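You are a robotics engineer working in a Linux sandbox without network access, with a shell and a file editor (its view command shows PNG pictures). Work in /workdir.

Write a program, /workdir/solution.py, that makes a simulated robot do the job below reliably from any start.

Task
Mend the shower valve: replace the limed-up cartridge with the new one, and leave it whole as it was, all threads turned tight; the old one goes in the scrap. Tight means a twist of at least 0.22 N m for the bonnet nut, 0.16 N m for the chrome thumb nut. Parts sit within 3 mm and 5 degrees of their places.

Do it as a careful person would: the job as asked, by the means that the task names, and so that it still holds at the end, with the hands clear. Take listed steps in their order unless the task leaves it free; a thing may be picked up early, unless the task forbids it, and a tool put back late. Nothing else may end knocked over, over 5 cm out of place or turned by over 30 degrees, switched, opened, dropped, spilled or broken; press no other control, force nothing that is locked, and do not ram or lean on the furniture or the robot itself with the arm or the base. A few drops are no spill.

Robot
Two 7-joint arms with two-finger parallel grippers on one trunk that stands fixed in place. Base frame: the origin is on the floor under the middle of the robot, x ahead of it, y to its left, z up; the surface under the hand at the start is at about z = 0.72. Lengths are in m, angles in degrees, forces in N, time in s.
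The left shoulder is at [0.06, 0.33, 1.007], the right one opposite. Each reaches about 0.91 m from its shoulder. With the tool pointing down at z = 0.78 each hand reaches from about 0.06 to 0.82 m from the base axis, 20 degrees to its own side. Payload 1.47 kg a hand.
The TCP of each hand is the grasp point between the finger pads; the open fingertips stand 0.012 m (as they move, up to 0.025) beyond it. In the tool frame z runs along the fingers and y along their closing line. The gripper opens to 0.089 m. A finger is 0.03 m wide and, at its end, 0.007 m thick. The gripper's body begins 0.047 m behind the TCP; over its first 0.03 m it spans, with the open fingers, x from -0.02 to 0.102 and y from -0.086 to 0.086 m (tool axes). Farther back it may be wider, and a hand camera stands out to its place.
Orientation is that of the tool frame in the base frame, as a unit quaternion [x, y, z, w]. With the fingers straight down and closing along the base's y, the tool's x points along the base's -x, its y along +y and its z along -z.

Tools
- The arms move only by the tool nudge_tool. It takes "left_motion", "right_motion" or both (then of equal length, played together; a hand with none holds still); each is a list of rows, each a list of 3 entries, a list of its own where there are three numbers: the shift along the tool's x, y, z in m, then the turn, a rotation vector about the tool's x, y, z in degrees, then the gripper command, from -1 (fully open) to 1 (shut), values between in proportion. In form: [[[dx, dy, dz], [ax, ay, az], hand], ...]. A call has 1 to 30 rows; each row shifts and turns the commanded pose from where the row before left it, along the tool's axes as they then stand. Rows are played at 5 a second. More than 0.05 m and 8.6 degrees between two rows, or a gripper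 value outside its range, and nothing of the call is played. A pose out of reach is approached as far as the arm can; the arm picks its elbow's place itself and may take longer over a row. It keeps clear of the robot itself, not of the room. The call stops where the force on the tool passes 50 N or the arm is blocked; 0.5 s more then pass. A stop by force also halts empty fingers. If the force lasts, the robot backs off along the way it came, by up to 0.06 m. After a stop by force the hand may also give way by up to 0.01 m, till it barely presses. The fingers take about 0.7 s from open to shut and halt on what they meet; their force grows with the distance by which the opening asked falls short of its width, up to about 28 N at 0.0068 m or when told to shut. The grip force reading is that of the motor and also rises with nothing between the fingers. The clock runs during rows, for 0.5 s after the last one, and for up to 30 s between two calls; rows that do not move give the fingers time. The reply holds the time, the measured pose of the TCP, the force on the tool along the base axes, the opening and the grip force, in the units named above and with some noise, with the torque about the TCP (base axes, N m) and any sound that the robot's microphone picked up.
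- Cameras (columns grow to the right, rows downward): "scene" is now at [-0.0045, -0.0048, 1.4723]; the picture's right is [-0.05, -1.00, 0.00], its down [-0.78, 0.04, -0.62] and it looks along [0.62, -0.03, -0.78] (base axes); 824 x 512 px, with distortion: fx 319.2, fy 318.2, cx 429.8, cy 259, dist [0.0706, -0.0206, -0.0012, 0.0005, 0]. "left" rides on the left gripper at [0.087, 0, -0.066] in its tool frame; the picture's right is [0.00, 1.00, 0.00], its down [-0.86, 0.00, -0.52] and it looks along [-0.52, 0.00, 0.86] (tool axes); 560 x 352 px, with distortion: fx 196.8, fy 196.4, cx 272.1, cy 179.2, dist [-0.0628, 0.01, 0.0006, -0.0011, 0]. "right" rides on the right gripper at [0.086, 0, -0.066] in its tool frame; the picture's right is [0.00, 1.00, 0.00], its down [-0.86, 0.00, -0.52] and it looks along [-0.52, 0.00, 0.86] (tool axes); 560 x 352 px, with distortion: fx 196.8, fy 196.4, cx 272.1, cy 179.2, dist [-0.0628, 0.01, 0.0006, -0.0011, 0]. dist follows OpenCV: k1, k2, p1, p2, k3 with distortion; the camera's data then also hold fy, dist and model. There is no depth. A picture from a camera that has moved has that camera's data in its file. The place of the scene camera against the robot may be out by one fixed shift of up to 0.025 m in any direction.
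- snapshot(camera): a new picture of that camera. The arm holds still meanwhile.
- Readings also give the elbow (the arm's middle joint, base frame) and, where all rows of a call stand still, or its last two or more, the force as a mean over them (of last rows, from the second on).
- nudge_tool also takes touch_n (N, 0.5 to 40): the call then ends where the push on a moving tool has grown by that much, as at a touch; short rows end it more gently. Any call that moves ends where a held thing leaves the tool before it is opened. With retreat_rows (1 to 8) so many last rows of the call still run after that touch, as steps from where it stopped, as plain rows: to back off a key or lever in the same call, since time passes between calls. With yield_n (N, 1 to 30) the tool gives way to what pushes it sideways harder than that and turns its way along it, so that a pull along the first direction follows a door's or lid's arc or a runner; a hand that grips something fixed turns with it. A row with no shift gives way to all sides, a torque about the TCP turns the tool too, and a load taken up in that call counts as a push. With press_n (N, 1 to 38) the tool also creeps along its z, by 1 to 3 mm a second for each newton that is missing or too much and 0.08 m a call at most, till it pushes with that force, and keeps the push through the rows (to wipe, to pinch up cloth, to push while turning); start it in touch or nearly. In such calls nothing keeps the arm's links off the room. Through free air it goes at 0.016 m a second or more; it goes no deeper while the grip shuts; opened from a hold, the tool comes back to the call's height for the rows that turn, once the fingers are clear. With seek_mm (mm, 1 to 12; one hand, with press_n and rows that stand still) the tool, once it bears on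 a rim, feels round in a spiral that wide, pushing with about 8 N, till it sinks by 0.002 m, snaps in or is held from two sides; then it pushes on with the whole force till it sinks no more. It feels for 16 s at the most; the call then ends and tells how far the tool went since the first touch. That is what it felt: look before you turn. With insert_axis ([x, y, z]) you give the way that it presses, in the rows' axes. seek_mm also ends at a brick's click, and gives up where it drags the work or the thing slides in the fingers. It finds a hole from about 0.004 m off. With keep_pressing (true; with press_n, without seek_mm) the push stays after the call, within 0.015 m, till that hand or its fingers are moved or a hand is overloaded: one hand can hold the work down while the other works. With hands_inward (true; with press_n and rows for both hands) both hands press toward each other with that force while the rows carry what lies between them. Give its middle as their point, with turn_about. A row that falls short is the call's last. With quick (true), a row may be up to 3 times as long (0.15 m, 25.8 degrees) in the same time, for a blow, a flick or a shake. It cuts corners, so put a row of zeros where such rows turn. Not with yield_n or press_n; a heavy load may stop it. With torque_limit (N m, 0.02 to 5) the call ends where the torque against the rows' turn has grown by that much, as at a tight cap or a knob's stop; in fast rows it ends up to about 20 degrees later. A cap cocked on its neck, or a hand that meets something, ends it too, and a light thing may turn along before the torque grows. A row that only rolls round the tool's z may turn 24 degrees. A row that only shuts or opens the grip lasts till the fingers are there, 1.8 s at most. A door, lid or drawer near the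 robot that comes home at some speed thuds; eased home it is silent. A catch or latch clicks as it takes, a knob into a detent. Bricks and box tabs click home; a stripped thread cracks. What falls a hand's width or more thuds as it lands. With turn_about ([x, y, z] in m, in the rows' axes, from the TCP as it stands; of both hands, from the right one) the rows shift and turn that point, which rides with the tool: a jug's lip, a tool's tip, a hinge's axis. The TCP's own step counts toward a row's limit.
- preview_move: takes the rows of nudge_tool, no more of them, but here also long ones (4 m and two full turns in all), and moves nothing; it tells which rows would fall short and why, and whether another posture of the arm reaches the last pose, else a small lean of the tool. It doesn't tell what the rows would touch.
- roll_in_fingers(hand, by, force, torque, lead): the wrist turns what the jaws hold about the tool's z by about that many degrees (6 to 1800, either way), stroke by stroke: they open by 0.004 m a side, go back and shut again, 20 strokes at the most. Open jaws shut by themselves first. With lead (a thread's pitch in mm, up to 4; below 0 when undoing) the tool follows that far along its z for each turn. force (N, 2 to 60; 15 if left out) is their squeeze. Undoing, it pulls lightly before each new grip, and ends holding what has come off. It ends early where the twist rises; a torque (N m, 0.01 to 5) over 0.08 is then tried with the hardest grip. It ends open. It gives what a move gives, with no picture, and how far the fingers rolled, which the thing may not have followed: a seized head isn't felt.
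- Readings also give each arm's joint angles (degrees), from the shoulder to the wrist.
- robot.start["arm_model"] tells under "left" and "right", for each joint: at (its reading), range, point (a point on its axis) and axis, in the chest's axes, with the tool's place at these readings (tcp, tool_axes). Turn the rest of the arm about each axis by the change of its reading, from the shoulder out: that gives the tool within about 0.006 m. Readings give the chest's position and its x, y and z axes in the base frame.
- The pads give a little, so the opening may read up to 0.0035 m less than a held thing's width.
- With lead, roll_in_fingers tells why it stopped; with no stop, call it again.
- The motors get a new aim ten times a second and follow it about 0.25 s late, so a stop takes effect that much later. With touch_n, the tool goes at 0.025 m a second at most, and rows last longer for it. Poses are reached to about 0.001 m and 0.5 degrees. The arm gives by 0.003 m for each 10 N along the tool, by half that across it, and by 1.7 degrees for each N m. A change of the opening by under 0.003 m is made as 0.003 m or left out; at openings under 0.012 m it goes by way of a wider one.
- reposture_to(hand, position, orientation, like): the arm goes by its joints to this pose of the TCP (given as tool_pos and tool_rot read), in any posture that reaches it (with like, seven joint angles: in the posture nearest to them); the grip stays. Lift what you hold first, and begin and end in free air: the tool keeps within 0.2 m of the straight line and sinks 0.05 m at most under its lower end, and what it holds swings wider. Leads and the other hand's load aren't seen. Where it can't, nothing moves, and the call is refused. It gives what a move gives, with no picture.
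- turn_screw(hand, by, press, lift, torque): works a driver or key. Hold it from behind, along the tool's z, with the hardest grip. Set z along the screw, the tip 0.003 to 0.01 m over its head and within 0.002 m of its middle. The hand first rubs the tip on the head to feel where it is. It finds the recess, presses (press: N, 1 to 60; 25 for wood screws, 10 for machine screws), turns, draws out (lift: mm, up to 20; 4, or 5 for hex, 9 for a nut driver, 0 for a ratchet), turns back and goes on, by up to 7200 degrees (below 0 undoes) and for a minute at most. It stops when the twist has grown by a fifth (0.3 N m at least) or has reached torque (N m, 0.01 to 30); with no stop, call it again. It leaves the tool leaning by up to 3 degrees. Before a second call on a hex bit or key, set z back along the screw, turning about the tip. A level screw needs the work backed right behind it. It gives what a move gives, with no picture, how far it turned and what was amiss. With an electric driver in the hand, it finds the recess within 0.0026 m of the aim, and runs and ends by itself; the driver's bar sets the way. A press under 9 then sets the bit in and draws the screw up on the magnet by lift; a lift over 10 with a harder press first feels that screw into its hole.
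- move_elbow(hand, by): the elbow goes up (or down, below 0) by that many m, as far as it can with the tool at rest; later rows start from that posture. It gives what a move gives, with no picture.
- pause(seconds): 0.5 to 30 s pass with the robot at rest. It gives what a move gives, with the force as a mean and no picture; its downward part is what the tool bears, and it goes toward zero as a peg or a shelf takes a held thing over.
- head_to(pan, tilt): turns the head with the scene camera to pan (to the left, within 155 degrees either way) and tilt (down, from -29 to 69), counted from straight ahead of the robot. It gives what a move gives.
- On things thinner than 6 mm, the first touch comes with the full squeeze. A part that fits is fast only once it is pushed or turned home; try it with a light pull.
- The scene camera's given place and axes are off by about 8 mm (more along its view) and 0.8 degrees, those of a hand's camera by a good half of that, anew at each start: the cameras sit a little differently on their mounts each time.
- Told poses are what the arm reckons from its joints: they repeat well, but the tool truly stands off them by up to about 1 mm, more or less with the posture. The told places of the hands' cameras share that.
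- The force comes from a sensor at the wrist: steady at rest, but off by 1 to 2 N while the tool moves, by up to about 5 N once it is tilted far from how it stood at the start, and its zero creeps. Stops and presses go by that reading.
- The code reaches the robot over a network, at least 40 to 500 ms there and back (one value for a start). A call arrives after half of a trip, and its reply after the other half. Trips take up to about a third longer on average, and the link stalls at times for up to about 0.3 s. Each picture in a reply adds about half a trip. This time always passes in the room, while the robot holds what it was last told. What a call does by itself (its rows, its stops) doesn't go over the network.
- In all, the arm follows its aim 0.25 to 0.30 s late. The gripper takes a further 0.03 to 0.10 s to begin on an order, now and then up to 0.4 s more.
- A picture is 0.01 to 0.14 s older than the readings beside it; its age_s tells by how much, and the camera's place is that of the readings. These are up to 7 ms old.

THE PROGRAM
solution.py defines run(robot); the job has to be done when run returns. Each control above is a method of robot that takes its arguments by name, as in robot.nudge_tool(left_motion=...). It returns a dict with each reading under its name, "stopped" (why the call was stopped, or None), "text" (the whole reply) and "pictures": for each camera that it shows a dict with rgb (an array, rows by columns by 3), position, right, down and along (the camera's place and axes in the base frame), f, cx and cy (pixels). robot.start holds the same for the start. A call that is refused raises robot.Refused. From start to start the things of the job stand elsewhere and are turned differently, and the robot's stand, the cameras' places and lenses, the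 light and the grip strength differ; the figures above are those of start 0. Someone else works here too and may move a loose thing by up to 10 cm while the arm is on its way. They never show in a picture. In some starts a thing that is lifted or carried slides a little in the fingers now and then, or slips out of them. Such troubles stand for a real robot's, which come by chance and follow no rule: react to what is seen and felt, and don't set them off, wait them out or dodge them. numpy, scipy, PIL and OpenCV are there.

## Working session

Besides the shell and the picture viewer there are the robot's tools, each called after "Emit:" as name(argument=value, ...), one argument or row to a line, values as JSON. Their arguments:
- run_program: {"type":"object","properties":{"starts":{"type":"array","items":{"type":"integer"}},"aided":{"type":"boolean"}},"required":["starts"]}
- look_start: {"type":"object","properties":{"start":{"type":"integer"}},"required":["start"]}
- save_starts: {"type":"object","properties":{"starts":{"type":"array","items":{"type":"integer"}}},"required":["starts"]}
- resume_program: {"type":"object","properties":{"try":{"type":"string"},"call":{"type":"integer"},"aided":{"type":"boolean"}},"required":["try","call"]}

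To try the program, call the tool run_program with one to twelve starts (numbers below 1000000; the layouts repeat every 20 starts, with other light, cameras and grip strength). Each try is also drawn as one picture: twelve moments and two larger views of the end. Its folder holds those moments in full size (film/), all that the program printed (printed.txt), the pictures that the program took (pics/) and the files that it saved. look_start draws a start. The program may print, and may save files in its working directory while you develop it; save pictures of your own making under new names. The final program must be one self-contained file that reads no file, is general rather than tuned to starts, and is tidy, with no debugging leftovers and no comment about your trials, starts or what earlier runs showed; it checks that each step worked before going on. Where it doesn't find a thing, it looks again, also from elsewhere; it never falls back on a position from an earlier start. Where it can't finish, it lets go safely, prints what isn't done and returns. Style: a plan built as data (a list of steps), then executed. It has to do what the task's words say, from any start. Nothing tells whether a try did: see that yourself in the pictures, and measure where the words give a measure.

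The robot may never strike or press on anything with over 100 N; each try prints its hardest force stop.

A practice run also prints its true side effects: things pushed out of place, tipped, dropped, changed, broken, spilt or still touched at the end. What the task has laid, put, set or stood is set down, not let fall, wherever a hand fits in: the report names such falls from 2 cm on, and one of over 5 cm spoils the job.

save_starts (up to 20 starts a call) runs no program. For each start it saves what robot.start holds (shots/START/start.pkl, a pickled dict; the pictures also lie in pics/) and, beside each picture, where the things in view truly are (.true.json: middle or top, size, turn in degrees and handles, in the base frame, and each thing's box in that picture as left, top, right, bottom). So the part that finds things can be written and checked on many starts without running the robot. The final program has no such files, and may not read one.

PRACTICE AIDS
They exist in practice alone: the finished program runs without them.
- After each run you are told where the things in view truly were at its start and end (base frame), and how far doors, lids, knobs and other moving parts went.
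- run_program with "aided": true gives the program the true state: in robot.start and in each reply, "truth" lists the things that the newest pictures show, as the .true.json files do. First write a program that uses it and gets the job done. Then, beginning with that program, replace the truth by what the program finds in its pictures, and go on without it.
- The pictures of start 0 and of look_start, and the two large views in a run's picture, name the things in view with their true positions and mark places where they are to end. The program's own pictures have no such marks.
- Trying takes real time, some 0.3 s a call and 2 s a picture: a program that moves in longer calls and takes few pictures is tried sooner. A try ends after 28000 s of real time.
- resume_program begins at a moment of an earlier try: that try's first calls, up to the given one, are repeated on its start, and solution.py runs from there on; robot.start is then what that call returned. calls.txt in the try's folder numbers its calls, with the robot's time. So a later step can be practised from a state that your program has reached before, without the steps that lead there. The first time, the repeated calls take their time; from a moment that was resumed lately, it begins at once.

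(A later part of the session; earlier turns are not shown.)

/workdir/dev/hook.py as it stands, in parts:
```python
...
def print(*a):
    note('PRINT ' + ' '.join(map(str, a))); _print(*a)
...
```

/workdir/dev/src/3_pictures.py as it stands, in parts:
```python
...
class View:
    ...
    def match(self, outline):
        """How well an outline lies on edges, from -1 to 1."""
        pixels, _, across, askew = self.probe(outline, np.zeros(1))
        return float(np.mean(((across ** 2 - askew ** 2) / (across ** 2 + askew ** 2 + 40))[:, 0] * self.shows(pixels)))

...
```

View /workdir/pics/a.png

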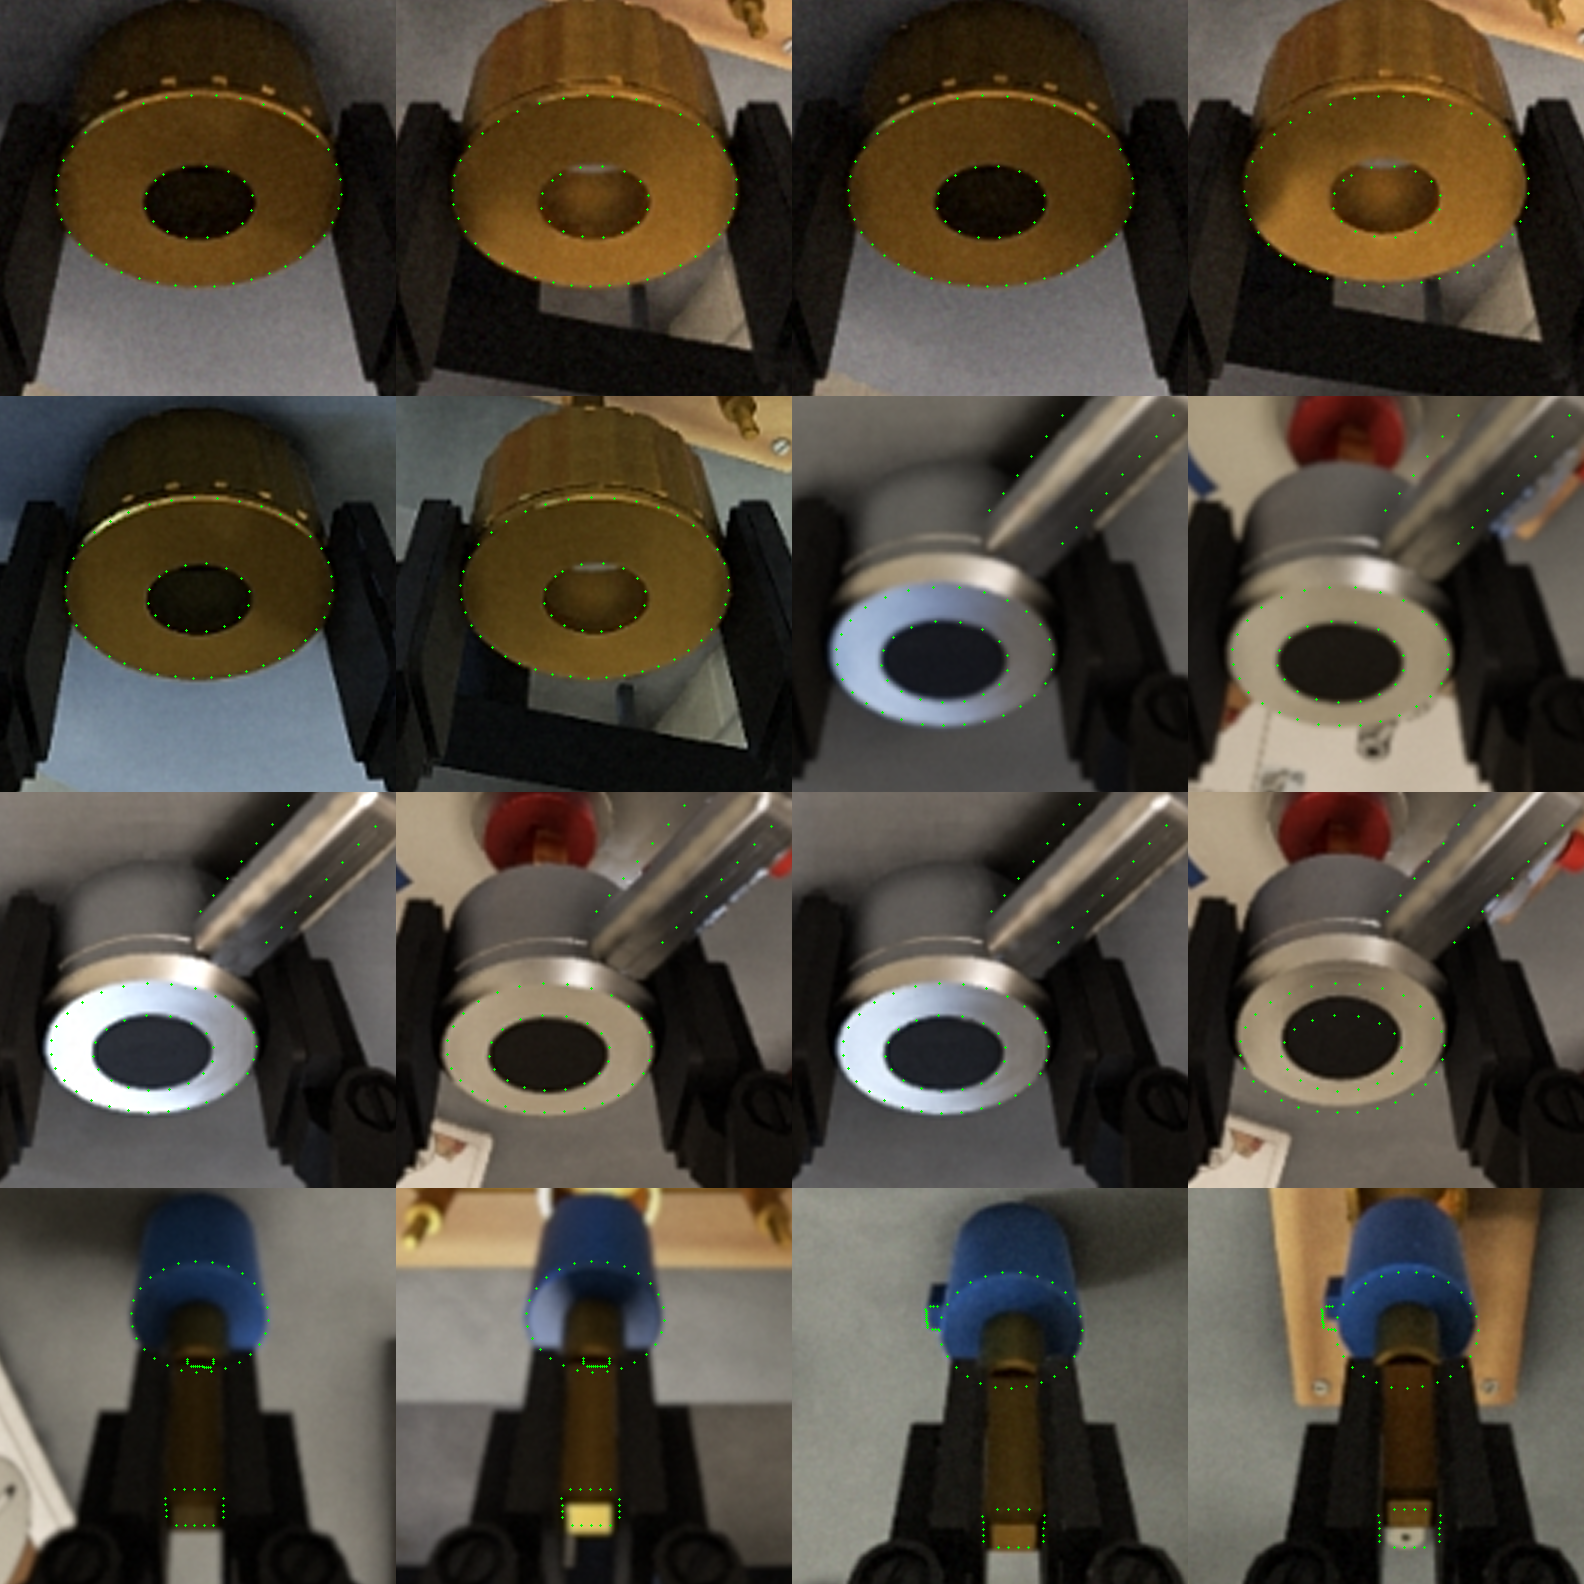

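```bash
cd /workdir/dev; cat > t_tr.py <<'E'
import re,sys,numpy as np
for run in sys.argv[1:]:
    L=open(f'/workdir/runs/{run}/trace.txt').read().split('\n'); out=[]; sets=[]; step=''; prev=None; rolled=0; ins=[]
    for l in L:
        if l.startswith('=='): step=l[3:]; rolled=0
        m=re.match(r'(\d+) t(\d+) (.) (\S+) p (\S+) (\S+) (\S+) e (\S+) (\S+) (\S+) F (\S+) (\S+) (\S+) Tz (\S+) g (\S+) (\S+) j7 (\S+) ?(.*)',l)
        if not m: continue
        who=m[4]; yaw=float(m[10]); x=m[18]
        r=re.search(r'rolled: (\S+)',x)
        if r: rolled+=float(r[1])
        if 'come off' in x: out.append('off%.1f'%(-rolled/360))
        if who.endswith('fit>tighten') and 'stopped' in x: out.append('[%s %.1f %+.0fdeg Tz%s]'%(step.split()[3][0],rolled/360,(yaw-prev+180)%360-180,m[14]))
        if 'set_down>feel' in who and 'touch' in x: sets.append('%s%.0f'%(step.split()[-1][:2],(float(m[7])-0.72)*1000))
        if 'first touch' in x: ins.append(step.split()[-1]+m[1])
        prev=yaw
    print(run[4:],*out,'|',*sets,'| seek',*ins)
E
python3 t_tr.py $(cd ../runs; ls -d 015*); cd ../runs; sed -n '/== screw on the left/,/== fit the stop/p' 015_start25/trace.txt | grep -v 'settle' | cut -c1-200 | head -60
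```

```text
start20 off6.1 off6.3 off3.1 [b 2.9 -4deg Tz-0.11] [r 6.0 -6deg Tz0.02] [l 6.0 -22deg Tz0.05] | ha25 ri26 nu26 nu26 pl30 nu39 sc99 | seek plate270 nut348 ring395 handle424
start21 off6.2 off6.5 off3.2 [b 3.0 -1deg Tz-0.37] [r 6.0 -11deg Tz-0.19] [l 6.0 -0deg Tz-0.08] | ha26 ri26 nu26 nu27 pl29 nu38 sc99 nu38 nu39 | seek
start22 off6.1 off6.4 off4.6 [b 2.9 -1deg Tz-0.13] [r 6.0 -13deg Tz0.06] [l 6.0 -1deg Tz-0.19] | ha25 ri27 nu26 nu26 pl30 nu41 sc99 ha27 | seek
start23 off6.2 off6.5 off5.1 [b 3.0 -3deg Tz-0.13] [r 6.0 -14deg Tz-0.02] [l 6.0 -23deg Tz-0.02] | ha27 ri27 nu27 nu27 pl31 nu46 sc119 sc119 ca100 ca98 | seek cartridge235 cartridge243 cartridge252
start24 off6.1 off6.4 off3.2 [b 3.0 -1deg Tz-0.19] [r 6.0 -26deg Tz0.10] [l 6.0 -10deg Tz-0.03] | ha26 ri27 nu27 nu26 pl31 nu38 sc100 ca100 ca97 ha30 | seek
start25 off6.1 off6.4 off3.2 [b 2.9 -2deg Tz0.04] [r 6.0 -12deg Tz0.05] [l 6.1 -1deg Tz-0.14] | ha26 ri26 nu28 nu27 pl30 nu38 sc100 | seek nut353
start26 off6.2 off6.3 off3.7 [b 3.4 -8deg Tz-0.21] [r 6.0 -1deg Tz-0.05] [l 6.0 -0deg Tz-0.09] | ha26 ri26 nu26 nu26 pl30 nu38 sc99 ca95 nu38 | seek
start27 off6.2 off6.5 off3.6 [b 2.9 -1deg Tz-0.13] [r 6.0 -19deg Tz-0.01] [l 6.0 -1deg Tz-0.06] | ha42 ha42 ri26 nu28 nu27 pl30 nu39 sc106 ha30 ha31 ha26 | seek
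start28 off6.1 off6.3 off3.7 [b 3.0 -2deg Tz-0.04] [r 6.0 -1deg Tz-0.17] [l 6.0 -11deg Tz-0.11] | ha26 ri26 nu26 nu28 pl30 nu39 sc99 | seek
start29 off6.1 off6.3 off3.7 [b 2.9 -1deg Tz-0.12] [r 6.0 -5deg Tz-0.14] [l 6.0 -1deg Tz-0.16] | ha26 ri26 nu27 nu26 pl31 nu39 sc99 | seek
start30 off6.2 off6.2 off3.7 [b 2.9 -1deg Tz-0.29] [r 6.0 -18deg Tz0.04] [l 6.0 -0deg Tz-0.11] | ha27 ri27 nu28 nu27 pl30 nu40 sc100 | seek
start31 off6.1 off6.2 off3.2 [b 3.0 -2deg Tz0.03] [r 6.0 -19deg Tz0.05] [l 6.1 -0deg Tz-0.11] | ha26 ri27 nu27 nu26 pl29 nu39 sc99 ca96 nu27 nu27 | seek cartridge201 cartridge208 cartridge216 cartridge243 nut374 handle482
== screw on the left thumb nut
320 t1297 r use>withdraw>travel p 0.3304 -0.4204 1.0495 e 0.3 -0.0 -120.2 F -1.4 0.3 -0.4 Tz 0.00 g 0.0131 0 j7 -66 
321 t1302 l locate>look_for>travel p 0.3960 0.5190 0.8098 e -0.0 0.3 119.7 F 0.8 0.2 0.7 Tz 0.01 g 0.0224 0 j7 -36 
322 snap left _l>locate>look_for
      * located left thumb nut 0.4352 0.4496 yaw 0.0
323 t1304 l fit>grip>jaws p 0.3960 0.5192 0.8102 e -0.0 0.3 119.7 F 0.8 0.0 0.7 Tz 0.01 g 0.0403 0 j7 -36 
324 t1306 l fit>grip>travel p 0.4362 0.4477 0.7825 e 0.1 0.3 119.7 F 0.6 -0.3 0.9 Tz 0.02 g 0.0403 0 j7 -25 
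        T chrome thumb nut 0.488 0.460 0.727 y-59 t0
329 t1312 l fit>grip>feel p 0.4351 0.4495 0.7480 e -0.0 0.3 119.7 F 0.7 0.3 0.6 Tz 0.02 g 0.0403 0 j7 -25 
331 t1314 l fit>grip>jaws p 0.4352 0.4494 0.7474 e -0.0 0.3 119.7 F 0.6 -0.1 0.3 Tz 0.01 g 0.0000 21 j7 -25 
      * PRINT screw on the left thumb nut: the fingers did not close on the left thumb nut
332 t1316 l _run_code>back_off>jaws p 0.4352 0.4494 0.7473 e -0.0 0.3 119.7 F 0.6 0.3 0.6 Tz 0.01 g 0.0141 0 j7 -25 
333 t1318 l _run_code>back_off>feel p 0.4346 0.4495 0.7875 e -0.1 0.4 119.8 F 0.8 -0.2 0.6 Tz 0.01 g 0.0141 0 j7 -25 
334 t1321 l locate>look_for>travel p 0.3942 0.5200 0.8105 e -0.0 0.3 119.7 F 1.0 -0.3 0.6 Tz 0.01 g 0.0141 0 j7 -36 
335 snap left _l>locate>look_for
336 t1323 l locate>look_for>travel p 0.4308 0.5157 0.8106 e 0.2 0.2 134.9 F 0.8 0.1 0.5 Tz 0.02 g 0.0141 0 j7 -20 
337 snap left _l>locate>look_for
      * located left thumb nut 0.4885 0.4585 yaw 0.0
338 t1325 l fit>grip>jaws p 0.4306 0.5157 0.8106 e 0.2 0.2 134.8 F 0.7 -0.1 0.7 Tz 0.01 g 0.0400 0 j7 -20 
339 t1327 l fit>grip>travel p 0.4887 0.4578 0.7830 e 0.2 0.1 134.8 F 0.8 -0.2 0.5 Tz 0.01 g 0.0400 0 j7 -12 
342 t1331 l fit>grip>feel p 0.4882 0.4583 0.7481 e 0.2 0.2 134.8 F 0.7 -0.2 0.6 Tz 0.01 g 0.0400 0 j7 -12 
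345 t1334 l fit>grip>jaws p 0.4881 0.4584 0.7469 e 0.2 0.2 134.8 F 0.5 -0.4 0.7 Tz 0.01 g 0.0248 28 j7 -12 
346 snap left _run_code>fit>seen_in_hand
347 t1340 l _run_code>fit>travel p 0.4743 0.0106 0.8679 e 0.2 -0.1 -166.9 F 1.0 0.0 -0.1 Tz 0.00 g 0.0248 28 j7 93 
        T chrome thumb nut 0.474 0.011 0.848 y0 t0
        T chrome thumb nut 0.475 -0.110 0.814 y116 t0
348 snap left _run_code>fit>seen_in_hand
      * slid 0.06 seen 0.76 0.92
        T chrome thumb nut 0.475 0.010 0.832 y0 t0
        T chrome thumb nut 0.476 0.010 0.830 y0 t0
352 t1346 l fit>insert>feel p 0.4753 0.0102 0.8457 e 0.2 -0.1 -166.4 F 0.7 -0.3 0.2 Tz 0.01 g 0.0248 28 j7 94 stopped in row 6 (left hand): touch
        T chrome thumb nut 0.476 0.010 0.826 y0 t1
        T chrome thumb nut 0.475 -0.110 0.814 y116 t0
353 t1352 l _run_code>fit>insert p 0.4749 0.0099 0.8394 e 0.6 0.5 -166.8 F 1.0 -0.6 0.7 Tz 0.00 g 0.0248 28 j7 94 the left tool went since the first touch: [-0.0002, 0.0001, -0.0006] | stopped in row 
        T chrome thumb nut 0.475 0.010 0.820 y0 t0
354 t1418 l fit>screw_down>roll p 0.4746 0.0095 0.8362 e 0.3 -0.6 -56.7 F 0.8 -0.3 0.3 Tz 0.01 g 0.0376 0 j7 -158 fingers rolled: 1150.0 | strokes: 7
        T chrome thumb nut 0.475 0.010 0.817 y-66 t0
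355 t1419 l fit>screw_down>jaws p 0.4746 0.0095 0.8362 e 0.3 -0.6 -56.7 F 0.7 -0.2 0.5 Tz 0.01 g 0.0376 0 j7 -158 
359 t1484 l fit>screw_down>roll p 0.4746 0.0102 0.8344 e -0.7 -0.2 -56.5 F 0.7 -0.2 0.5 Tz -0.01 g 0.0376 0 j7 -158 fingers rolled: 900.0 | strokes: 6
        T chrome thumb nut 0.475 0.010 0.815 y115 t0
        T chrome thumb nut 0.475 -0.110 0.814 y116 t0
360 t1486 l fit>screw_down>jaws p 0.4747 0.0102 0.8344 e -0.7 -0.2 -56.5 F 0.9 -0.5 0.5 Tz 0.00 g 0.0376 0 j7 -158 
362 t1511 l fit>screw_down>roll p 0.4752 0.0101 0.8337 e 0.0 -0.3 44.4 F 0.8 -0.2 0.6 Tz 0.00 g 0.0371 0 j7 -61 fingers rolled: 132.0 | strokes: 3 | stopped: the twist at the wrist rose to the torque 
        T chrome thumb nut 0.475 0.010 0.814 y-16 t0
363 t1512 l fit>screw_down>jaws p 0.4752 0.0101 0.8337 e 0.0 -0.3 44.4 F 1.0 -0.1 0.2 Tz 0.01 g 0.0371 0 j7 -61 
367 t1518 l _run_code>fit>tighten p 0.4757 0.0101 0.8340 e -0.2 0.0 97.1 F 0.7 -0.1 0.6 Tz 0.01 g 0.0371 0 j7 -12 
369 t1520 l fit>tighten>jaws p 0.4746 0.0101 0.8341 e -0.2 0.0 96.9 F -2.1 0.2 0.7 Tz 0.02 g 0.0248 28 j7 -12 
370 t1522 l _run_code>fit>tighten p 0.4747 0.0100 0.8339 e 0.2 -0.0 96.2 F 0.0 -0.1 0.1 Tz -0.14 g 0.0248 28 j7 -13 stopped in row 3 (left hand): the torque grew by the amount asked; the commanded pos
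371 t1523 l fit>tighten>jaws p 0.4748 0.0100 0.8340 e 0.2 -0.0 96.3 F 0.5 0.0 0.5 Tz 0.00 g 0.0355 0 j7 -12 
372 t1524 l _run_code>fit>standing_proud p 0.4747 0.0100 0.8651 e 0.0 0.0 96.3 F 1.1 0.0 0.6 Tz 0.00 g 0.0355 0 j7 -14 
373 t1526 l fit>standing_proud>jaws p 0.4747 0.0099 0.8649 e 0.2 -0.0 96.3 F 0.9 0.2 0.7 Tz 0.00 g 0.0136 0 j7 -14 
374 t1527 l _run_code>fit>standing_proud p 0.4757 0.0100 0.8649 e 0.2 -0.0 96.3 F 0.7 -0.2 0.6 Tz 0.00 g 0.0136 0 j7 -14 
375 t1530 l fit>standing_proud>feel p 0.4765 0.0097 0.8460 e 0.2 -0.0 96.3 F 0.6 0.0 0.9 Tz 0.00 g 0.0136 0 j7 -13 stopped in row 15 (left hand): touch
376 t1532 l _run_code>fit>standing_proud p 0.4748 0.0099 0.8670 e -0.4 -0.1 96.5 F 0.6 0.1 0.5 Tz -0.01 g 0.0136 0 j7 -14 
      * proud -0.6
== fit the stop ring
```

```bash
cd /workdir/dev && wc -l src/*.py && cat src/0_head.py src/1_geom.py src/2_parts.py
```

```text
   25 src/0_head.py
   98 src/1_geom.py
   91 src/2_parts.py
  270 src/3_pictures.py
  144 src/4_arm.py
  430 src/5_job.py
   45 src/6_plan.py
 1103 total
"""Mends the shower valve: strips it, swaps its cartridge and builds it up again.

Lengths are in m, angles in degrees, forces in N. All frames have z up. A part's frame lies in
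the middle of its underside, the valve's on the table under its stem with the lever along -x.
A hand's frame lies at the TCP; its jaws close along y and its camera sits on the -x side.
"""
import re
from dataclasses import dataclass, field, replace

import cv2
import numpy as np
from scipy.optimize import least_squares
from scipy.spatial.transform import Rotation as Rot

TABLE_HEIGHT = 0.72     # roughly; each hand feels for the exact height
ATTEMPTS = 6


class Setback(Exception):
    """Something went wrong that a fresh attempt at the step may cure."""


class Trouble(Exception):
    """The job cannot go on."""


# ---------------------------------------------------------------- geometry

def turn_z(degrees):
    return Rot.from_euler("z", degrees, degrees=True).as_matrix()


def heading(degrees):
    return np.array([np.cos(np.radians(degrees)), np.sin(np.radians(degrees)), 0.0])


def bearing(vector):
    return float(np.degrees(np.arctan2(vector[1], vector[0])))


def wrap(degrees, period=360.0):
    return (degrees + period / 2) % period - period / 2


def apart(a, b):
    """The level distance between two points."""
    return float(np.hypot(a[0] - b[0], a[1] - b[1]))


class Pose:
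    def __init__(self, position=(0.0, 0.0, 0.0), yaw=0.0, rotation=None):
        self.position = np.array(position, float)
        self.rotation = turn_z(yaw) if rotation is None else rotation

    def __matmul__(self, other):
        return Pose(self.point(other.position), rotation=self.rotation @ other.rotation)

    def point(self, local):
        return self.position + np.asarray(local, float) @ self.rotation.T

    def inverse(self):
        return Pose(-self.position @ self.rotation, rotation=self.rotation.T)

    def moved_to(self, position):
        return Pose(position, rotation=self.rotation)

    def at_height(self, z):
        return self.moved_to([*self.position[:2], z])

    def raised(self, by):
        return self.at_height(self.z + by)

    def turned(self, by):
        return Pose(self.position, rotation=turn_z(by) @ self.rotation)

    @property
    def z(self):
        return self.position[2]

    @property
    def yaw(self):
        r = self.rotation
        return bearing([r[0, 0] + r[1, 1], r[1, 0] - r[0, 1]])


def circle(radius, z, centre=(0.0, 0.0), start=0.0, end=360.0, spacing=0.002):
    """An outline is an array of rows: a point and the edge's direction there."""
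    count = max(12, int(np.radians(end - start) * radius / spacing))
    a = np.radians(start + (end - start) * (np.arange(count) + 0.5) / count)
    return np.stack([centre[0] + radius * np.cos(a), centre[1] + radius * np.sin(a),
                     0 * a + z, -np.sin(a), np.cos(a), 0 * a], axis=1)


def line(start, end, spacing=0.001):
    start, end = np.array(start, float), np.array(end, float)
    length = np.linalg.norm(end - start)
    count = max(2, int(length / spacing))
    share = (np.arange(count)[:, None] + 0.5) / count
    return np.hstack([start + share * (end - start), np.tile((end - start) / length, (count, 1))])


def placed(outline, pose):
    return np.hstack([pose.point(outline[:, :3]), outline[:, 3:] @ pose.rotation.T])


def square(side, z):
    half, reach = side / 2, side / 2 - 0.0012
    edge = line((half, -reach, z), (half, reach, z), 0.0008)
    return np.vstack([placed(edge, Pose(yaw=90 * k)) for k in range(4)])


def posts(rows, pose):
    """Bodies are sets of upright cylinders; a row holds x, y, the height of one end and the radius."""
    rows = np.array(rows, float).reshape(-1, 4)
    return np.hstack([pose.point(rows[:, :3]), rows[:, 3:]])


def room_between(hanging, standing):
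    """The narrowest gap between cylinders that hang from above and ones that stand on the table."""
    offset = hanging[:, None] - standing[None]
    beside = np.hypot(offset[..., 0], offset[..., 1]) - hanging[:, None, 3] - standing[None, :, 3]
    return float(np.maximum(beside, offset[..., 2]).min())


# ---------------------------------------------------------------- the valve and its parts

@dataclass(frozen=True)
class Thread:
    pitch: float    # mm
    length: float   # from where it catches to where it is home
    tight: float    # the twist asked for, N m
    aim: float      # the twist it is given, N m


@dataclass(frozen=True, eq=False)
class Part:
    name: str
    hand: str
    seat: tuple                 # its place in the valve's frame
    entry: float                # the height of its underside where it first meets the valve
    body: list                  # cylinders, the tallest first
    width: float                # across the grip
    hold: float                 # the height of the TCP in the grip
    colour: str
    rounds: list                # radius and height of circular edges, the top face's outer one first
    marks: list = field(default_factory=list)   # edges that show how it is turned
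    period: float = 360.0       # the turn after which it looks the same
    grips: tuple = tuple(range(0, 360, 15))     # the hand's yaws against it
    aside: tuple = (0.0, 0.0)   # where it is best put down, in the valve's frame
    thread: Thread = None

    @property
    def height(self):
        return self.body[0][2]

    @property
    def radius(self):
        return max(np.hypot(x, y) + radius for x, y, _, radius in self.body)

    @property
    def outline(self):
        return np.vstack([circle(r, z, spacing=max(0.002, r / 14)) for r, z in self.rounds] + self.marks)


ARC_RADIUS = 0.0615     # of the red and blue arcs on the face plate, 45 degrees to either side of x
FACE_HEIGHT = 0.087     # of that face over the table


def plate_marks():
    marks = [circle(0.0057, 0.003, (-0.0647, 0.0), spacing=0.0015)]
    for side in (1, -1):
        marks += [circle(radius, 0.003, start=45 * side - 21, end=45 * side + 21) for radius in (0.0573, 0.0658)]
        marks += [line(*(heading(side * end) * radius + (0, 0, 0.003) for radius in (0.0588, 0.0643)))
                  for end in (22, 68)]
    return marks


def lug_marks():
    sides = [line((-0.0184, y, 0.0355), (-0.021, y, 0.0355), 0.0004) for y in (0.0036, -0.0036)]
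    return sides + [line((-0.0215, -0.003, 0.0355), (-0.0215, 0.003, 0.0355), 0.0003)]


HANDLE = Part("handle", "left", seat=(0, 0, 0.115), entry=0.136, width=0.044, hold=0.026, colour="chrome",
              body=[(0, 0, 0.0304, 0.022), (-0.035, 0, 0.028, 0.012), (-0.053, 0, 0.028, 0.012)],
              rounds=[(0.0185, 0.0302), (0.0109, 0.0304)],
              marks=[line((-0.026, y, 0.022), (-0.058, y, 0.022), 0.002) for y in (0.007, -0.007)]
              + [line((-0.062, -0.004, 0.022), (-0.062, 0.004, 0.022))],
              grips=(0, 15, 30, 150, 165, 180, 195, 210, 330, 345), aside=(-0.04, 0.41))
RING = Part("stop ring", "left", seat=(0, 0, 0.104), entry=0.136, width=0.032, hold=0.0265, colour="red",
            body=[(0, 0, 0.011, 0.016)], rounds=[(0.016, 0.011)], marks=[square(0.0108, 0.011)], period=90,
            aside=(0.045, 0.42))
LEFT_NUT = Part("left thumb nut", "left", seat=(0, 0.06, 0.087), entry=0.099, width=0.024, hold=0.0265,
                colour="chrome", body=[(0, 0, 0.014, 0.012)], rounds=[(0.012, 0.014), (0.0028, 0.014)],
                aside=(-0.04, 0.50), thread=Thread(pitch=1.0, length=0.006, tight=0.16, aim=0.25))
RIGHT_NUT = replace(LEFT_NUT, name="right thumb nut", hand="right", seat=(0, -0.06, 0.087), aside=(0.0, -0.26))
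PLATE = Part("face plate", "left", seat=(0, 0, 0.084), entry=0.136, width=0.040, hold=0.030, colour="chrome",
             body=[(0, 0, 0.020, 0.020), (0, 0, 0.003, 0.082)],
             rounds=[(0.020, 0.020), (0.0814, 0.003), (0.0085, 0.020)], marks=plate_marks(), aside=(-0.01, 0.26))
BONNET = Part("bonnet nut", "left", seat=(0, 0, 0.0545), entry=0.136, width=0.053, hold=0.038, colour="brass",
              body=[(0, 0, 0.029, 0.0265)], rounds=[(0.0262, 0.029), (0.010, 0.029)],
              aside=(0.045, 0.51), thread=Thread(pitch=1.5, length=0.0045, tight=0.22, aim=0.35))
NEW_CARTRIDGE = Part("new cartridge", "right", seat=(0, 0, 0.036), entry=0.080, width=0.010, hold=0.095,
                     colour="blue", body=[(0, 0, 0.100, 0.008), (0, 0, 0.043, 0.022)], rounds=[(0.0174, 0.0425)],
                     marks=[square(0.010, 0.098)] + lug_marks(), grips=(0, 90, 180, 270), aside=(0.0, -0.28))
OLD_CARTRIDGE = replace(NEW_CARTRIDGE, name="old cartridge", hand="left", colour="lime", aside=(0.0, 0.26))
AS_FOUND = (OLD_CARTRIDGE, BONNET, PLATE, LEFT_NUT, RIGHT_NUT, RING, HANDLE)

VALVE_BODY = ([(0, 0, 0.075, 0.027), (0, 0.06, 0.099, 0.008), (0, -0.06, 0.099, 0.008)]
              + [(0, y, 0.055, 0.02) for y in np.linspace(-0.12, 0.12, 9)]
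              + [(x, y, 0.02, 0.035) for x in (-0.028, 0.028) for y in np.linspace(-0.113, 0.113, 7)])
TRAY_SIZE = (0.11, 0.15)
TRAY_FLOOR = 0.004
TRAY_BODY = [(x, y, 0.03, 0.035) for x in (-0.028, 0.028) for y in (-0.048, 0.0, 0.048)]
```

```bash
cd /workdir/dev && cat src/3_pictures.py
```

```text
# ---------------------------------------------------------------- pictures

class View:
    """A picture with its camera; mount is the camera's small offset from its told place."""

    def __init__(self, picture, mount=np.zeros(6)):
        self.picture = picture
        self.rgb = cv2.GaussianBlur(np.asarray(picture["rgb"], np.float32), (0, 0), 0.6)
        self.slopes = [cv2.Scharr(self.rgb, -1, 1 - k, k) / 32 for k in (0, 1)]
        self.told = np.array([picture[k] for k in ("right", "down", "along")], float)
        self.set_mount(mount)

    def set_mount(self, mount):
        self.position = np.array(self.picture["position"]) + mount[:3] @ self.told
        self.axes = Rot.from_rotvec(mount[3:]).as_matrix() @ self.told

    def project(self, points):
        p = self.picture
        local = (points - self.position) @ self.axes.T
        depth = np.maximum(local[..., 2], 1e-3)
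        x, y = local[..., 0] / depth, local[..., 1] / depth
        k1, k2, p1, p2, k3 = p.get("dist", np.zeros(5))
        r2 = x * x + y * y
        gain = 1 + r2 * (k1 + r2 * (k2 + r2 * k3))
        u = p["f"] * (x * gain + 2 * p1 * x * y + p2 * (r2 + 2 * x * x)) + p["cx"]
        v = p.get("fy", p["f"]) * (y * gain + p1 * (r2 + 2 * y * y) + 2 * p2 * x * y) + p["cy"]
        return np.where((r2 < 3.5)[..., None], np.stack([u, v], axis=-1), -1000.0)

    def shows(self, pixels, margin=3):
        height, width = self.rgb.shape[:2]
        return np.all((pixels > margin) & (pixels < [width - 1 - margin, height - 1 - margin]), axis=-1)

    def plan(self, centre, z, reach, cell):
        """The picture laid out on a level plane: colours, where they are known, and their places."""
        steps = np.arange(-round(reach / cell), round(reach / cell) + 1) * cell
        x, y = np.meshgrid(centre[0] + steps, centre[1] + steps)
        places = np.stack([x, y, np.full_like(x, z)], axis=-1)
        pixels = self.project(places)
        return sample(self.rgb, pixels), self.shows(pixels), places

    def probe(self, outline, steps):
        """The picture's slopes across and along an outline, so many pixels to its side."""
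        pixels = self.project(outline[:, :3])
        along = self.project(outline[:, :3] + 1e-4 * outline[:, 3:]) - pixels
        along /= np.linalg.norm(along, axis=1, keepdims=True) + 1e-9
        normal = along[:, ::-1] * [-1, 1]
        probes = pixels[:, None] + steps[None, :, None] * normal[:, None]
        slope = np.stack([sample(s, probes) for s in self.slopes], axis=-1)
        across, askew = (np.linalg.norm(np.einsum("nsck,nk->nsc", slope, d), axis=-1) for d in (normal, along))
        return pixels, normal, across, askew

    def match(self, outline):
        """How well an outline lies on edges, from -1 to 1."""
        pixels, _, across, askew = self.probe(outline, np.zeros(1))
        return float(np.mean(((across ** 2 - askew ** 2) / (across ** 2 + askew ** 2 + 40))[:, 0] * self.shows(pixels)))

    def edges(self, outline, reach):
        """For each point of an outline: the nearest clear edge, its normal and its strength."""
        steps = np.arange(-reach - 0.5, reach + 0.75, 0.5)
        pixels, normal, across, askew = self.probe(outline, steps)
        before, here, after = across[:, :-2], across[:, 1:-1], across[:, 2:]
        clear = np.maximum(here - askew[:, 1:-1], 0) * ((here >= before) & (here > after))
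        best = np.argmax(np.sqrt(clear) * np.exp(-0.5 * (steps[1:-1] / reach) ** 2), axis=1)
        before, here, after, clear = (a[np.arange(len(best)), best] for a in (before, here, after, clear))
        shift = steps[1:-1][best] + 0.25 * (after - before) / np.maximum(2 * here - before - after, 1e-6)
        strength = np.clip((clear - 1.0) / 5.0, 0, 1) * self.shows(pixels)
        shift = np.where(strength > 0, shift, 0.0)
        return pixels + shift[:, None] * normal, normal, strength


def sample(image, pixels):
    pixels = pixels.astype(np.float32)
    return cv2.remap(image, pixels[..., 0], pixels[..., 1], cv2.INTER_CUBIC, borderMode=cv2.BORDER_REPLICATE)


def fit_edges(lay_out, guess, spread, reaches=(3, 2, 1.5, 1), begin=None):
    """Adjusts parameters until the outlines lie on the pictures' edges.

    lay_out(parameters) gives (view, outline) pairs; spread is how far each parameter may be
    from the guess. Returns the parameters and the share of the outlines that was seen."""
    guess, spread = np.array(guess, float), np.array(spread, float)
    scaled = np.zeros(len(guess)) if begin is None else (begin - guess) / spread

    def misses(x):
        pairs = zip(lay_out(guess + spread * x), found)
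        return np.concatenate([np.sum((view.project(outline[:, :3]) - edge) * normal, axis=1)
                               for (view, outline), (edge, normal, _) in pairs])

    for reach in reaches:
        found = [view.edges(outline, reach) for view, outline in lay_out(guess + spread * scaled)]
        strength = np.concatenate([f[2] for f in found])
        for _ in range(4):
            miss = misses(scaled)
            slope = np.stack([(misses(scaled + 0.01 * e) - miss) / 0.01 for e in np.eye(len(guess))], axis=1)
            weight = strength / (1 + (miss / (0.35 * reach)) ** 2) * (np.abs(slope).max(axis=1) < 1e3)
            scaled -= np.linalg.solve(slope.T @ (slope * weight[:, None]) + np.eye(len(guess)),
                                      slope.T @ (miss * weight) + scaled)
    return guess + spread * scaled, float(np.mean(strength * (np.abs(misses(scaled)) < 0.8)))


def tint(rgb, colour):
    """How strongly each pixel is red, blue or brass, from 0 to 1."""
    r, g, b = np.moveaxis(rgb, -1, 0)
    excess = {"red": r - 1.25 * np.maximum(g, b), "blue": b - 1.2 * r - 0.3 * np.maximum(g - b, 0),
              "brass": np.minimum(r, 1.4 * g) - 1.3 * b}[colour]
    return np.clip(excess / (rgb.max(axis=-1) + 15) / 0.2 - 0.3, 0, 1).astype(np.float32)


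def polar(reach, cell):
    """The distance and bearing of each cell of a square grid from its middle."""
    steps = np.arange(-round(reach / cell), round(reach / cell) + 1) * cell
    x, y = np.meshgrid(steps, steps)
    return np.hypot(x, y), np.degrees(np.arctan2(y, x))


def correlate(image, kernel):
    return cv2.filter2D(image.astype(np.float32), -1, kernel.astype(np.float32), borderType=cv2.BORDER_CONSTANT)


def find_arcs(view, near, z, reach, cell=0.002):
    """Finds the face plate by its red and blue arcs; gives the pose of its face, or None."""
    rgb, known, places = view.plan(near, z, reach + 0.07, cell)
    tints = {side: tint(rgb, colour) * known for side, colour in ((1, "red"), (-1, "blue"))}
    radius, angle = polar(0.08, cell)
    radial = np.abs(radius - ARC_RADIUS)
    best, best_score = None, 0.3
    for yaw in range(0, 360, 4):
        score = 1.0
        for side, marks in tints.items():
            around = np.abs(wrap(angle - yaw - side * 45))
            arc = (radial < 0.004) & (around < 22)
            rim = (radial < 0.015) & (around < 34) & ~((radial < 0.008) & (around < 27))
            score = score * np.sqrt(np.maximum(correlate(marks, arc / arc.sum() - rim / rim.sum()), 0))
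        at = np.unravel_index(np.argmax(score), score.shape)
        if score[at] > best_score:
            best, best_score = Pose(places[at], yaw), score[at]
    return best


def fit_valve(views, guess, height_spread):
    """The valve's pose and a camera's mounting, from (view, rough pose of the plate's face) pairs."""
    arcs = np.array([ARC_RADIUS * heading(45 * side) for side in (1, -1)])
    plate = np.vstack(PLATE.marks + [circle(0.0814, 0.003, spacing=0.006)])
    outline = np.vstack([placed(plate, Pose(PLATE.seat)), placed(circle(*HANDLE.rounds[1]), Pose(HANDLE.seat))])
    sightings = [(view, view.project(face.point(arcs))) for view, face in views if face]
    if len(sightings) < 3:
        raise Setback("the face plate's marks were not seen")
    start = np.array([*guess.position, guess.yaw, 0, 0, 0, 0, 0, 0])
    spread = np.array([0.03, 0.03, height_spread, 3.0] + [0.004] * 3 + [0.007] * 3)

    def valve_at(p):
        for view, _ in views:
            view.set_mount(p[4:])
        return Pose(p[:3], p[3])

    def misses(x):
        points = valve_at(start + spread * x).point(arcs + (0, 0, FACE_HEIGHT))
        return np.concatenate([x] + [(view.project(points) - pixels).ravel() / 2 for view, pixels in sightings])

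    def lay_out(p):
        edges = placed(outline, valve_at(p))
        return [(view, edges) for view, _ in views]

    rough = start + spread * least_squares(misses, np.zeros(10), loss="soft_l1").x
    fit, seen = max((fit_edges(lay_out, start, spread, reaches, rough) for reaches in
                     ((8, 6, 4, 4, 3, 2, 1.5, 1), (4, 4, 3, 3, 2, 1.5, 1))), key=lambda result: result[1])
    note(f"valve seen {seen:.2f}")
    if seen < 0.55:
        raise Setback("the face plate's edges were not clear")
    return valve_at(fit), fit[4:]


def patches(mask, places):
    """The places covered by each connected patch of a plan, the largest first."""
    count, labels, stats, _ = cv2.connectedComponentsWithStats(mask.astype(np.uint8))
    order = sorted(range(1, count), key=lambda k: -stats[k, cv2.CC_STAT_AREA])
    return [places[labels == k] for k in order[:8]]


def find_tray(view, near, table, reach):
    """Finds the red scrap tray; gives its pose and whether all of it shows, or None."""
    rgb, known, places = view.plan(near, table + 0.015, reach, 0.003)
    red = ((tint(rgb, "red") > 0.5) & known).astype(np.uint8)
    for patch in patches(cv2.morphologyEx(red, cv2.MORPH_OPEN, np.ones((3, 3))), places):
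        middle, size, yaw = cv2.minAreaRect(patch[:, :2].astype(np.float32))
        if len(patch) * 0.003 ** 2 > 0.2 * np.prod(TRAY_SIZE):
            whole = np.abs(np.sort(size) - TRAY_SIZE).max() < 0.025
            return Pose([*middle, table], yaw + 90 * (size[0] > size[1])), whole
    return None


def find_blue(view, valve, reach):
    """Roughly where the blue cartridge stands clear of the valve, or None."""
    rgb, known, places = view.plan(valve.position, valve.z + 0.025, reach, 0.003)
    for patch in patches((tint(rgb, "blue") > 0.6) & known, places):
        if 0.0006 < len(patch) * 0.003 ** 2 < 0.004:
            return Pose(patch.mean(axis=0)).at_height(valve.z)
    return None


def find_leaflet(view, valve):
    """The white leaflet that leans back behind the valve, as a set of cylinders."""
    cell = 0.005
    rgb, known, places = view.plan(valve.position, valve.z, 0.6, cell)
    local = valve.inverse().point(places)
    light = rgb.min(axis=-1)
    bare = np.median(light[known & (np.abs(local[..., 0]) < 0.1)])
    sight = (PLATE.seat[2] + PLATE.height) / (view.position[2] - places[..., 2:])
    off_plate = np.linalg.norm((places + sight * (view.position - places) - valve.position)[..., :2], axis=-1) > 0.095
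    white = (light > 1.35 * bare) & known & off_plate & (local[..., 0] > 0.08) & (np.abs(local[..., 1]) < 0.45)
    white = cv2.morphologyEx(white.astype(np.uint8), cv2.MORPH_CLOSE, np.ones((3, 3)))
    found = patches(white, places)
    if not found or len(found[0]) * cell ** 2 < 0.01:
        return np.zeros((0, 4))
    hull = cv2.convexHull(found[0][:, :2].astype(np.float32))
    grid = places[::4, ::4].reshape(-1, 3)
    inside = grid[[cv2.pointPolygonTest(hull, (float(x), float(y)), False) >= 0 for x, y, _ in grid]]
    return np.array([(x, y, z + min(0.27, 0.04 + 3 * (x - inside[inside[:, 1] == y, 0].min())), 0.015)
                     for x, y, z in inside])


def likely_places(view, part, near, floor, reach):
    """The places where a picture shows an upright part's circles and colour, the best first."""
    cell, score = 0.0008, 0.0
    for radius, z in reversed(part.rounds):
        rgb, known, places = view.plan(near, floor + z, reach + part.radius, cell)
        dx, dy = (cv2.Scharr(rgb, -1, 1 - k, k) / 32 for k in (0, 1))
        xx, yy, xy = (np.mean(a * b, axis=-1) for a, b in ((dx, dx), (dy, dy), (dx, dy)))
        weight = known / (xx + yy + 2.0 ** 2)
        distance, angle = polar(radius + 0.003, cell)
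        edge = np.exp(-0.5 * ((distance - radius) / 0.0006) ** 2)
        edge /= edge.sum() * len(part.rounds)
        score += (correlate(weight * (xx - yy), edge * np.cos(np.radians(2 * angle)))
                  + correlate(weight * 2 * xy, edge * np.sin(np.radians(2 * angle))))
    face = (distance > 0.55 * radius) & (distance < 0.92 * radius)
    if part.colour == "chrome":
        tinted = np.max([tint(rgb, colour) for colour in ("red", "blue", "brass")], axis=0)
        score *= 1 - correlate(tinted, face / face.sum())
    else:
        score *= correlate(tint(rgb, part.colour), face / face.sum())
    peaks = (score == cv2.dilate(score, np.ones((9, 9)))) & (score > 0.2)
    peaks &= np.abs(places[..., :2] - near[:2]).max(axis=-1) <= reach
    order = np.argsort(-score[peaks])[:4]
    return [(Pose([x, y, floor]), float(s)) for (x, y, _), s in zip(places[peaks][order], score[peaks][order])]


def fit_upright(view, outline, pose, spread=(0.002, 0.002, 3.0)):
    """Shifts and turns an outline on its level till it fits; gives its pose and the share seen."""
    def at(p):
        return Pose([p[0], p[1], pose.z], p[2])

    fit, seen = fit_edges(lambda p: [(view, placed(outline, at(p)))], [*pose.position[:2], pose.yaw], spread)
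    return at(fit), seen


def recognise(view, part, last, reach, taken=()):
    """The pose of a part that stands upright within reach of its last pose, or None."""
    best, best_score = None, 0.25
    for pose, score in likely_places(view, part, last.position, last.z, reach):
        if any(apart(pose.position, position) < radius for position, radius in taken):
            continue
        if part.marks:
            marks = np.vstack(part.marks)
            yaws = last.yaw + np.arange(-part.period / 2, part.period / 2, 3.0)
            pose = pose.turned(max(yaws, key=lambda yaw: view.match(placed(marks, pose.turned(yaw)))))
        pose, seen = fit_upright(view, part.outline, pose)
        if score * seen > best_score:
            best, best_score = pose, score * seen
    return best
```

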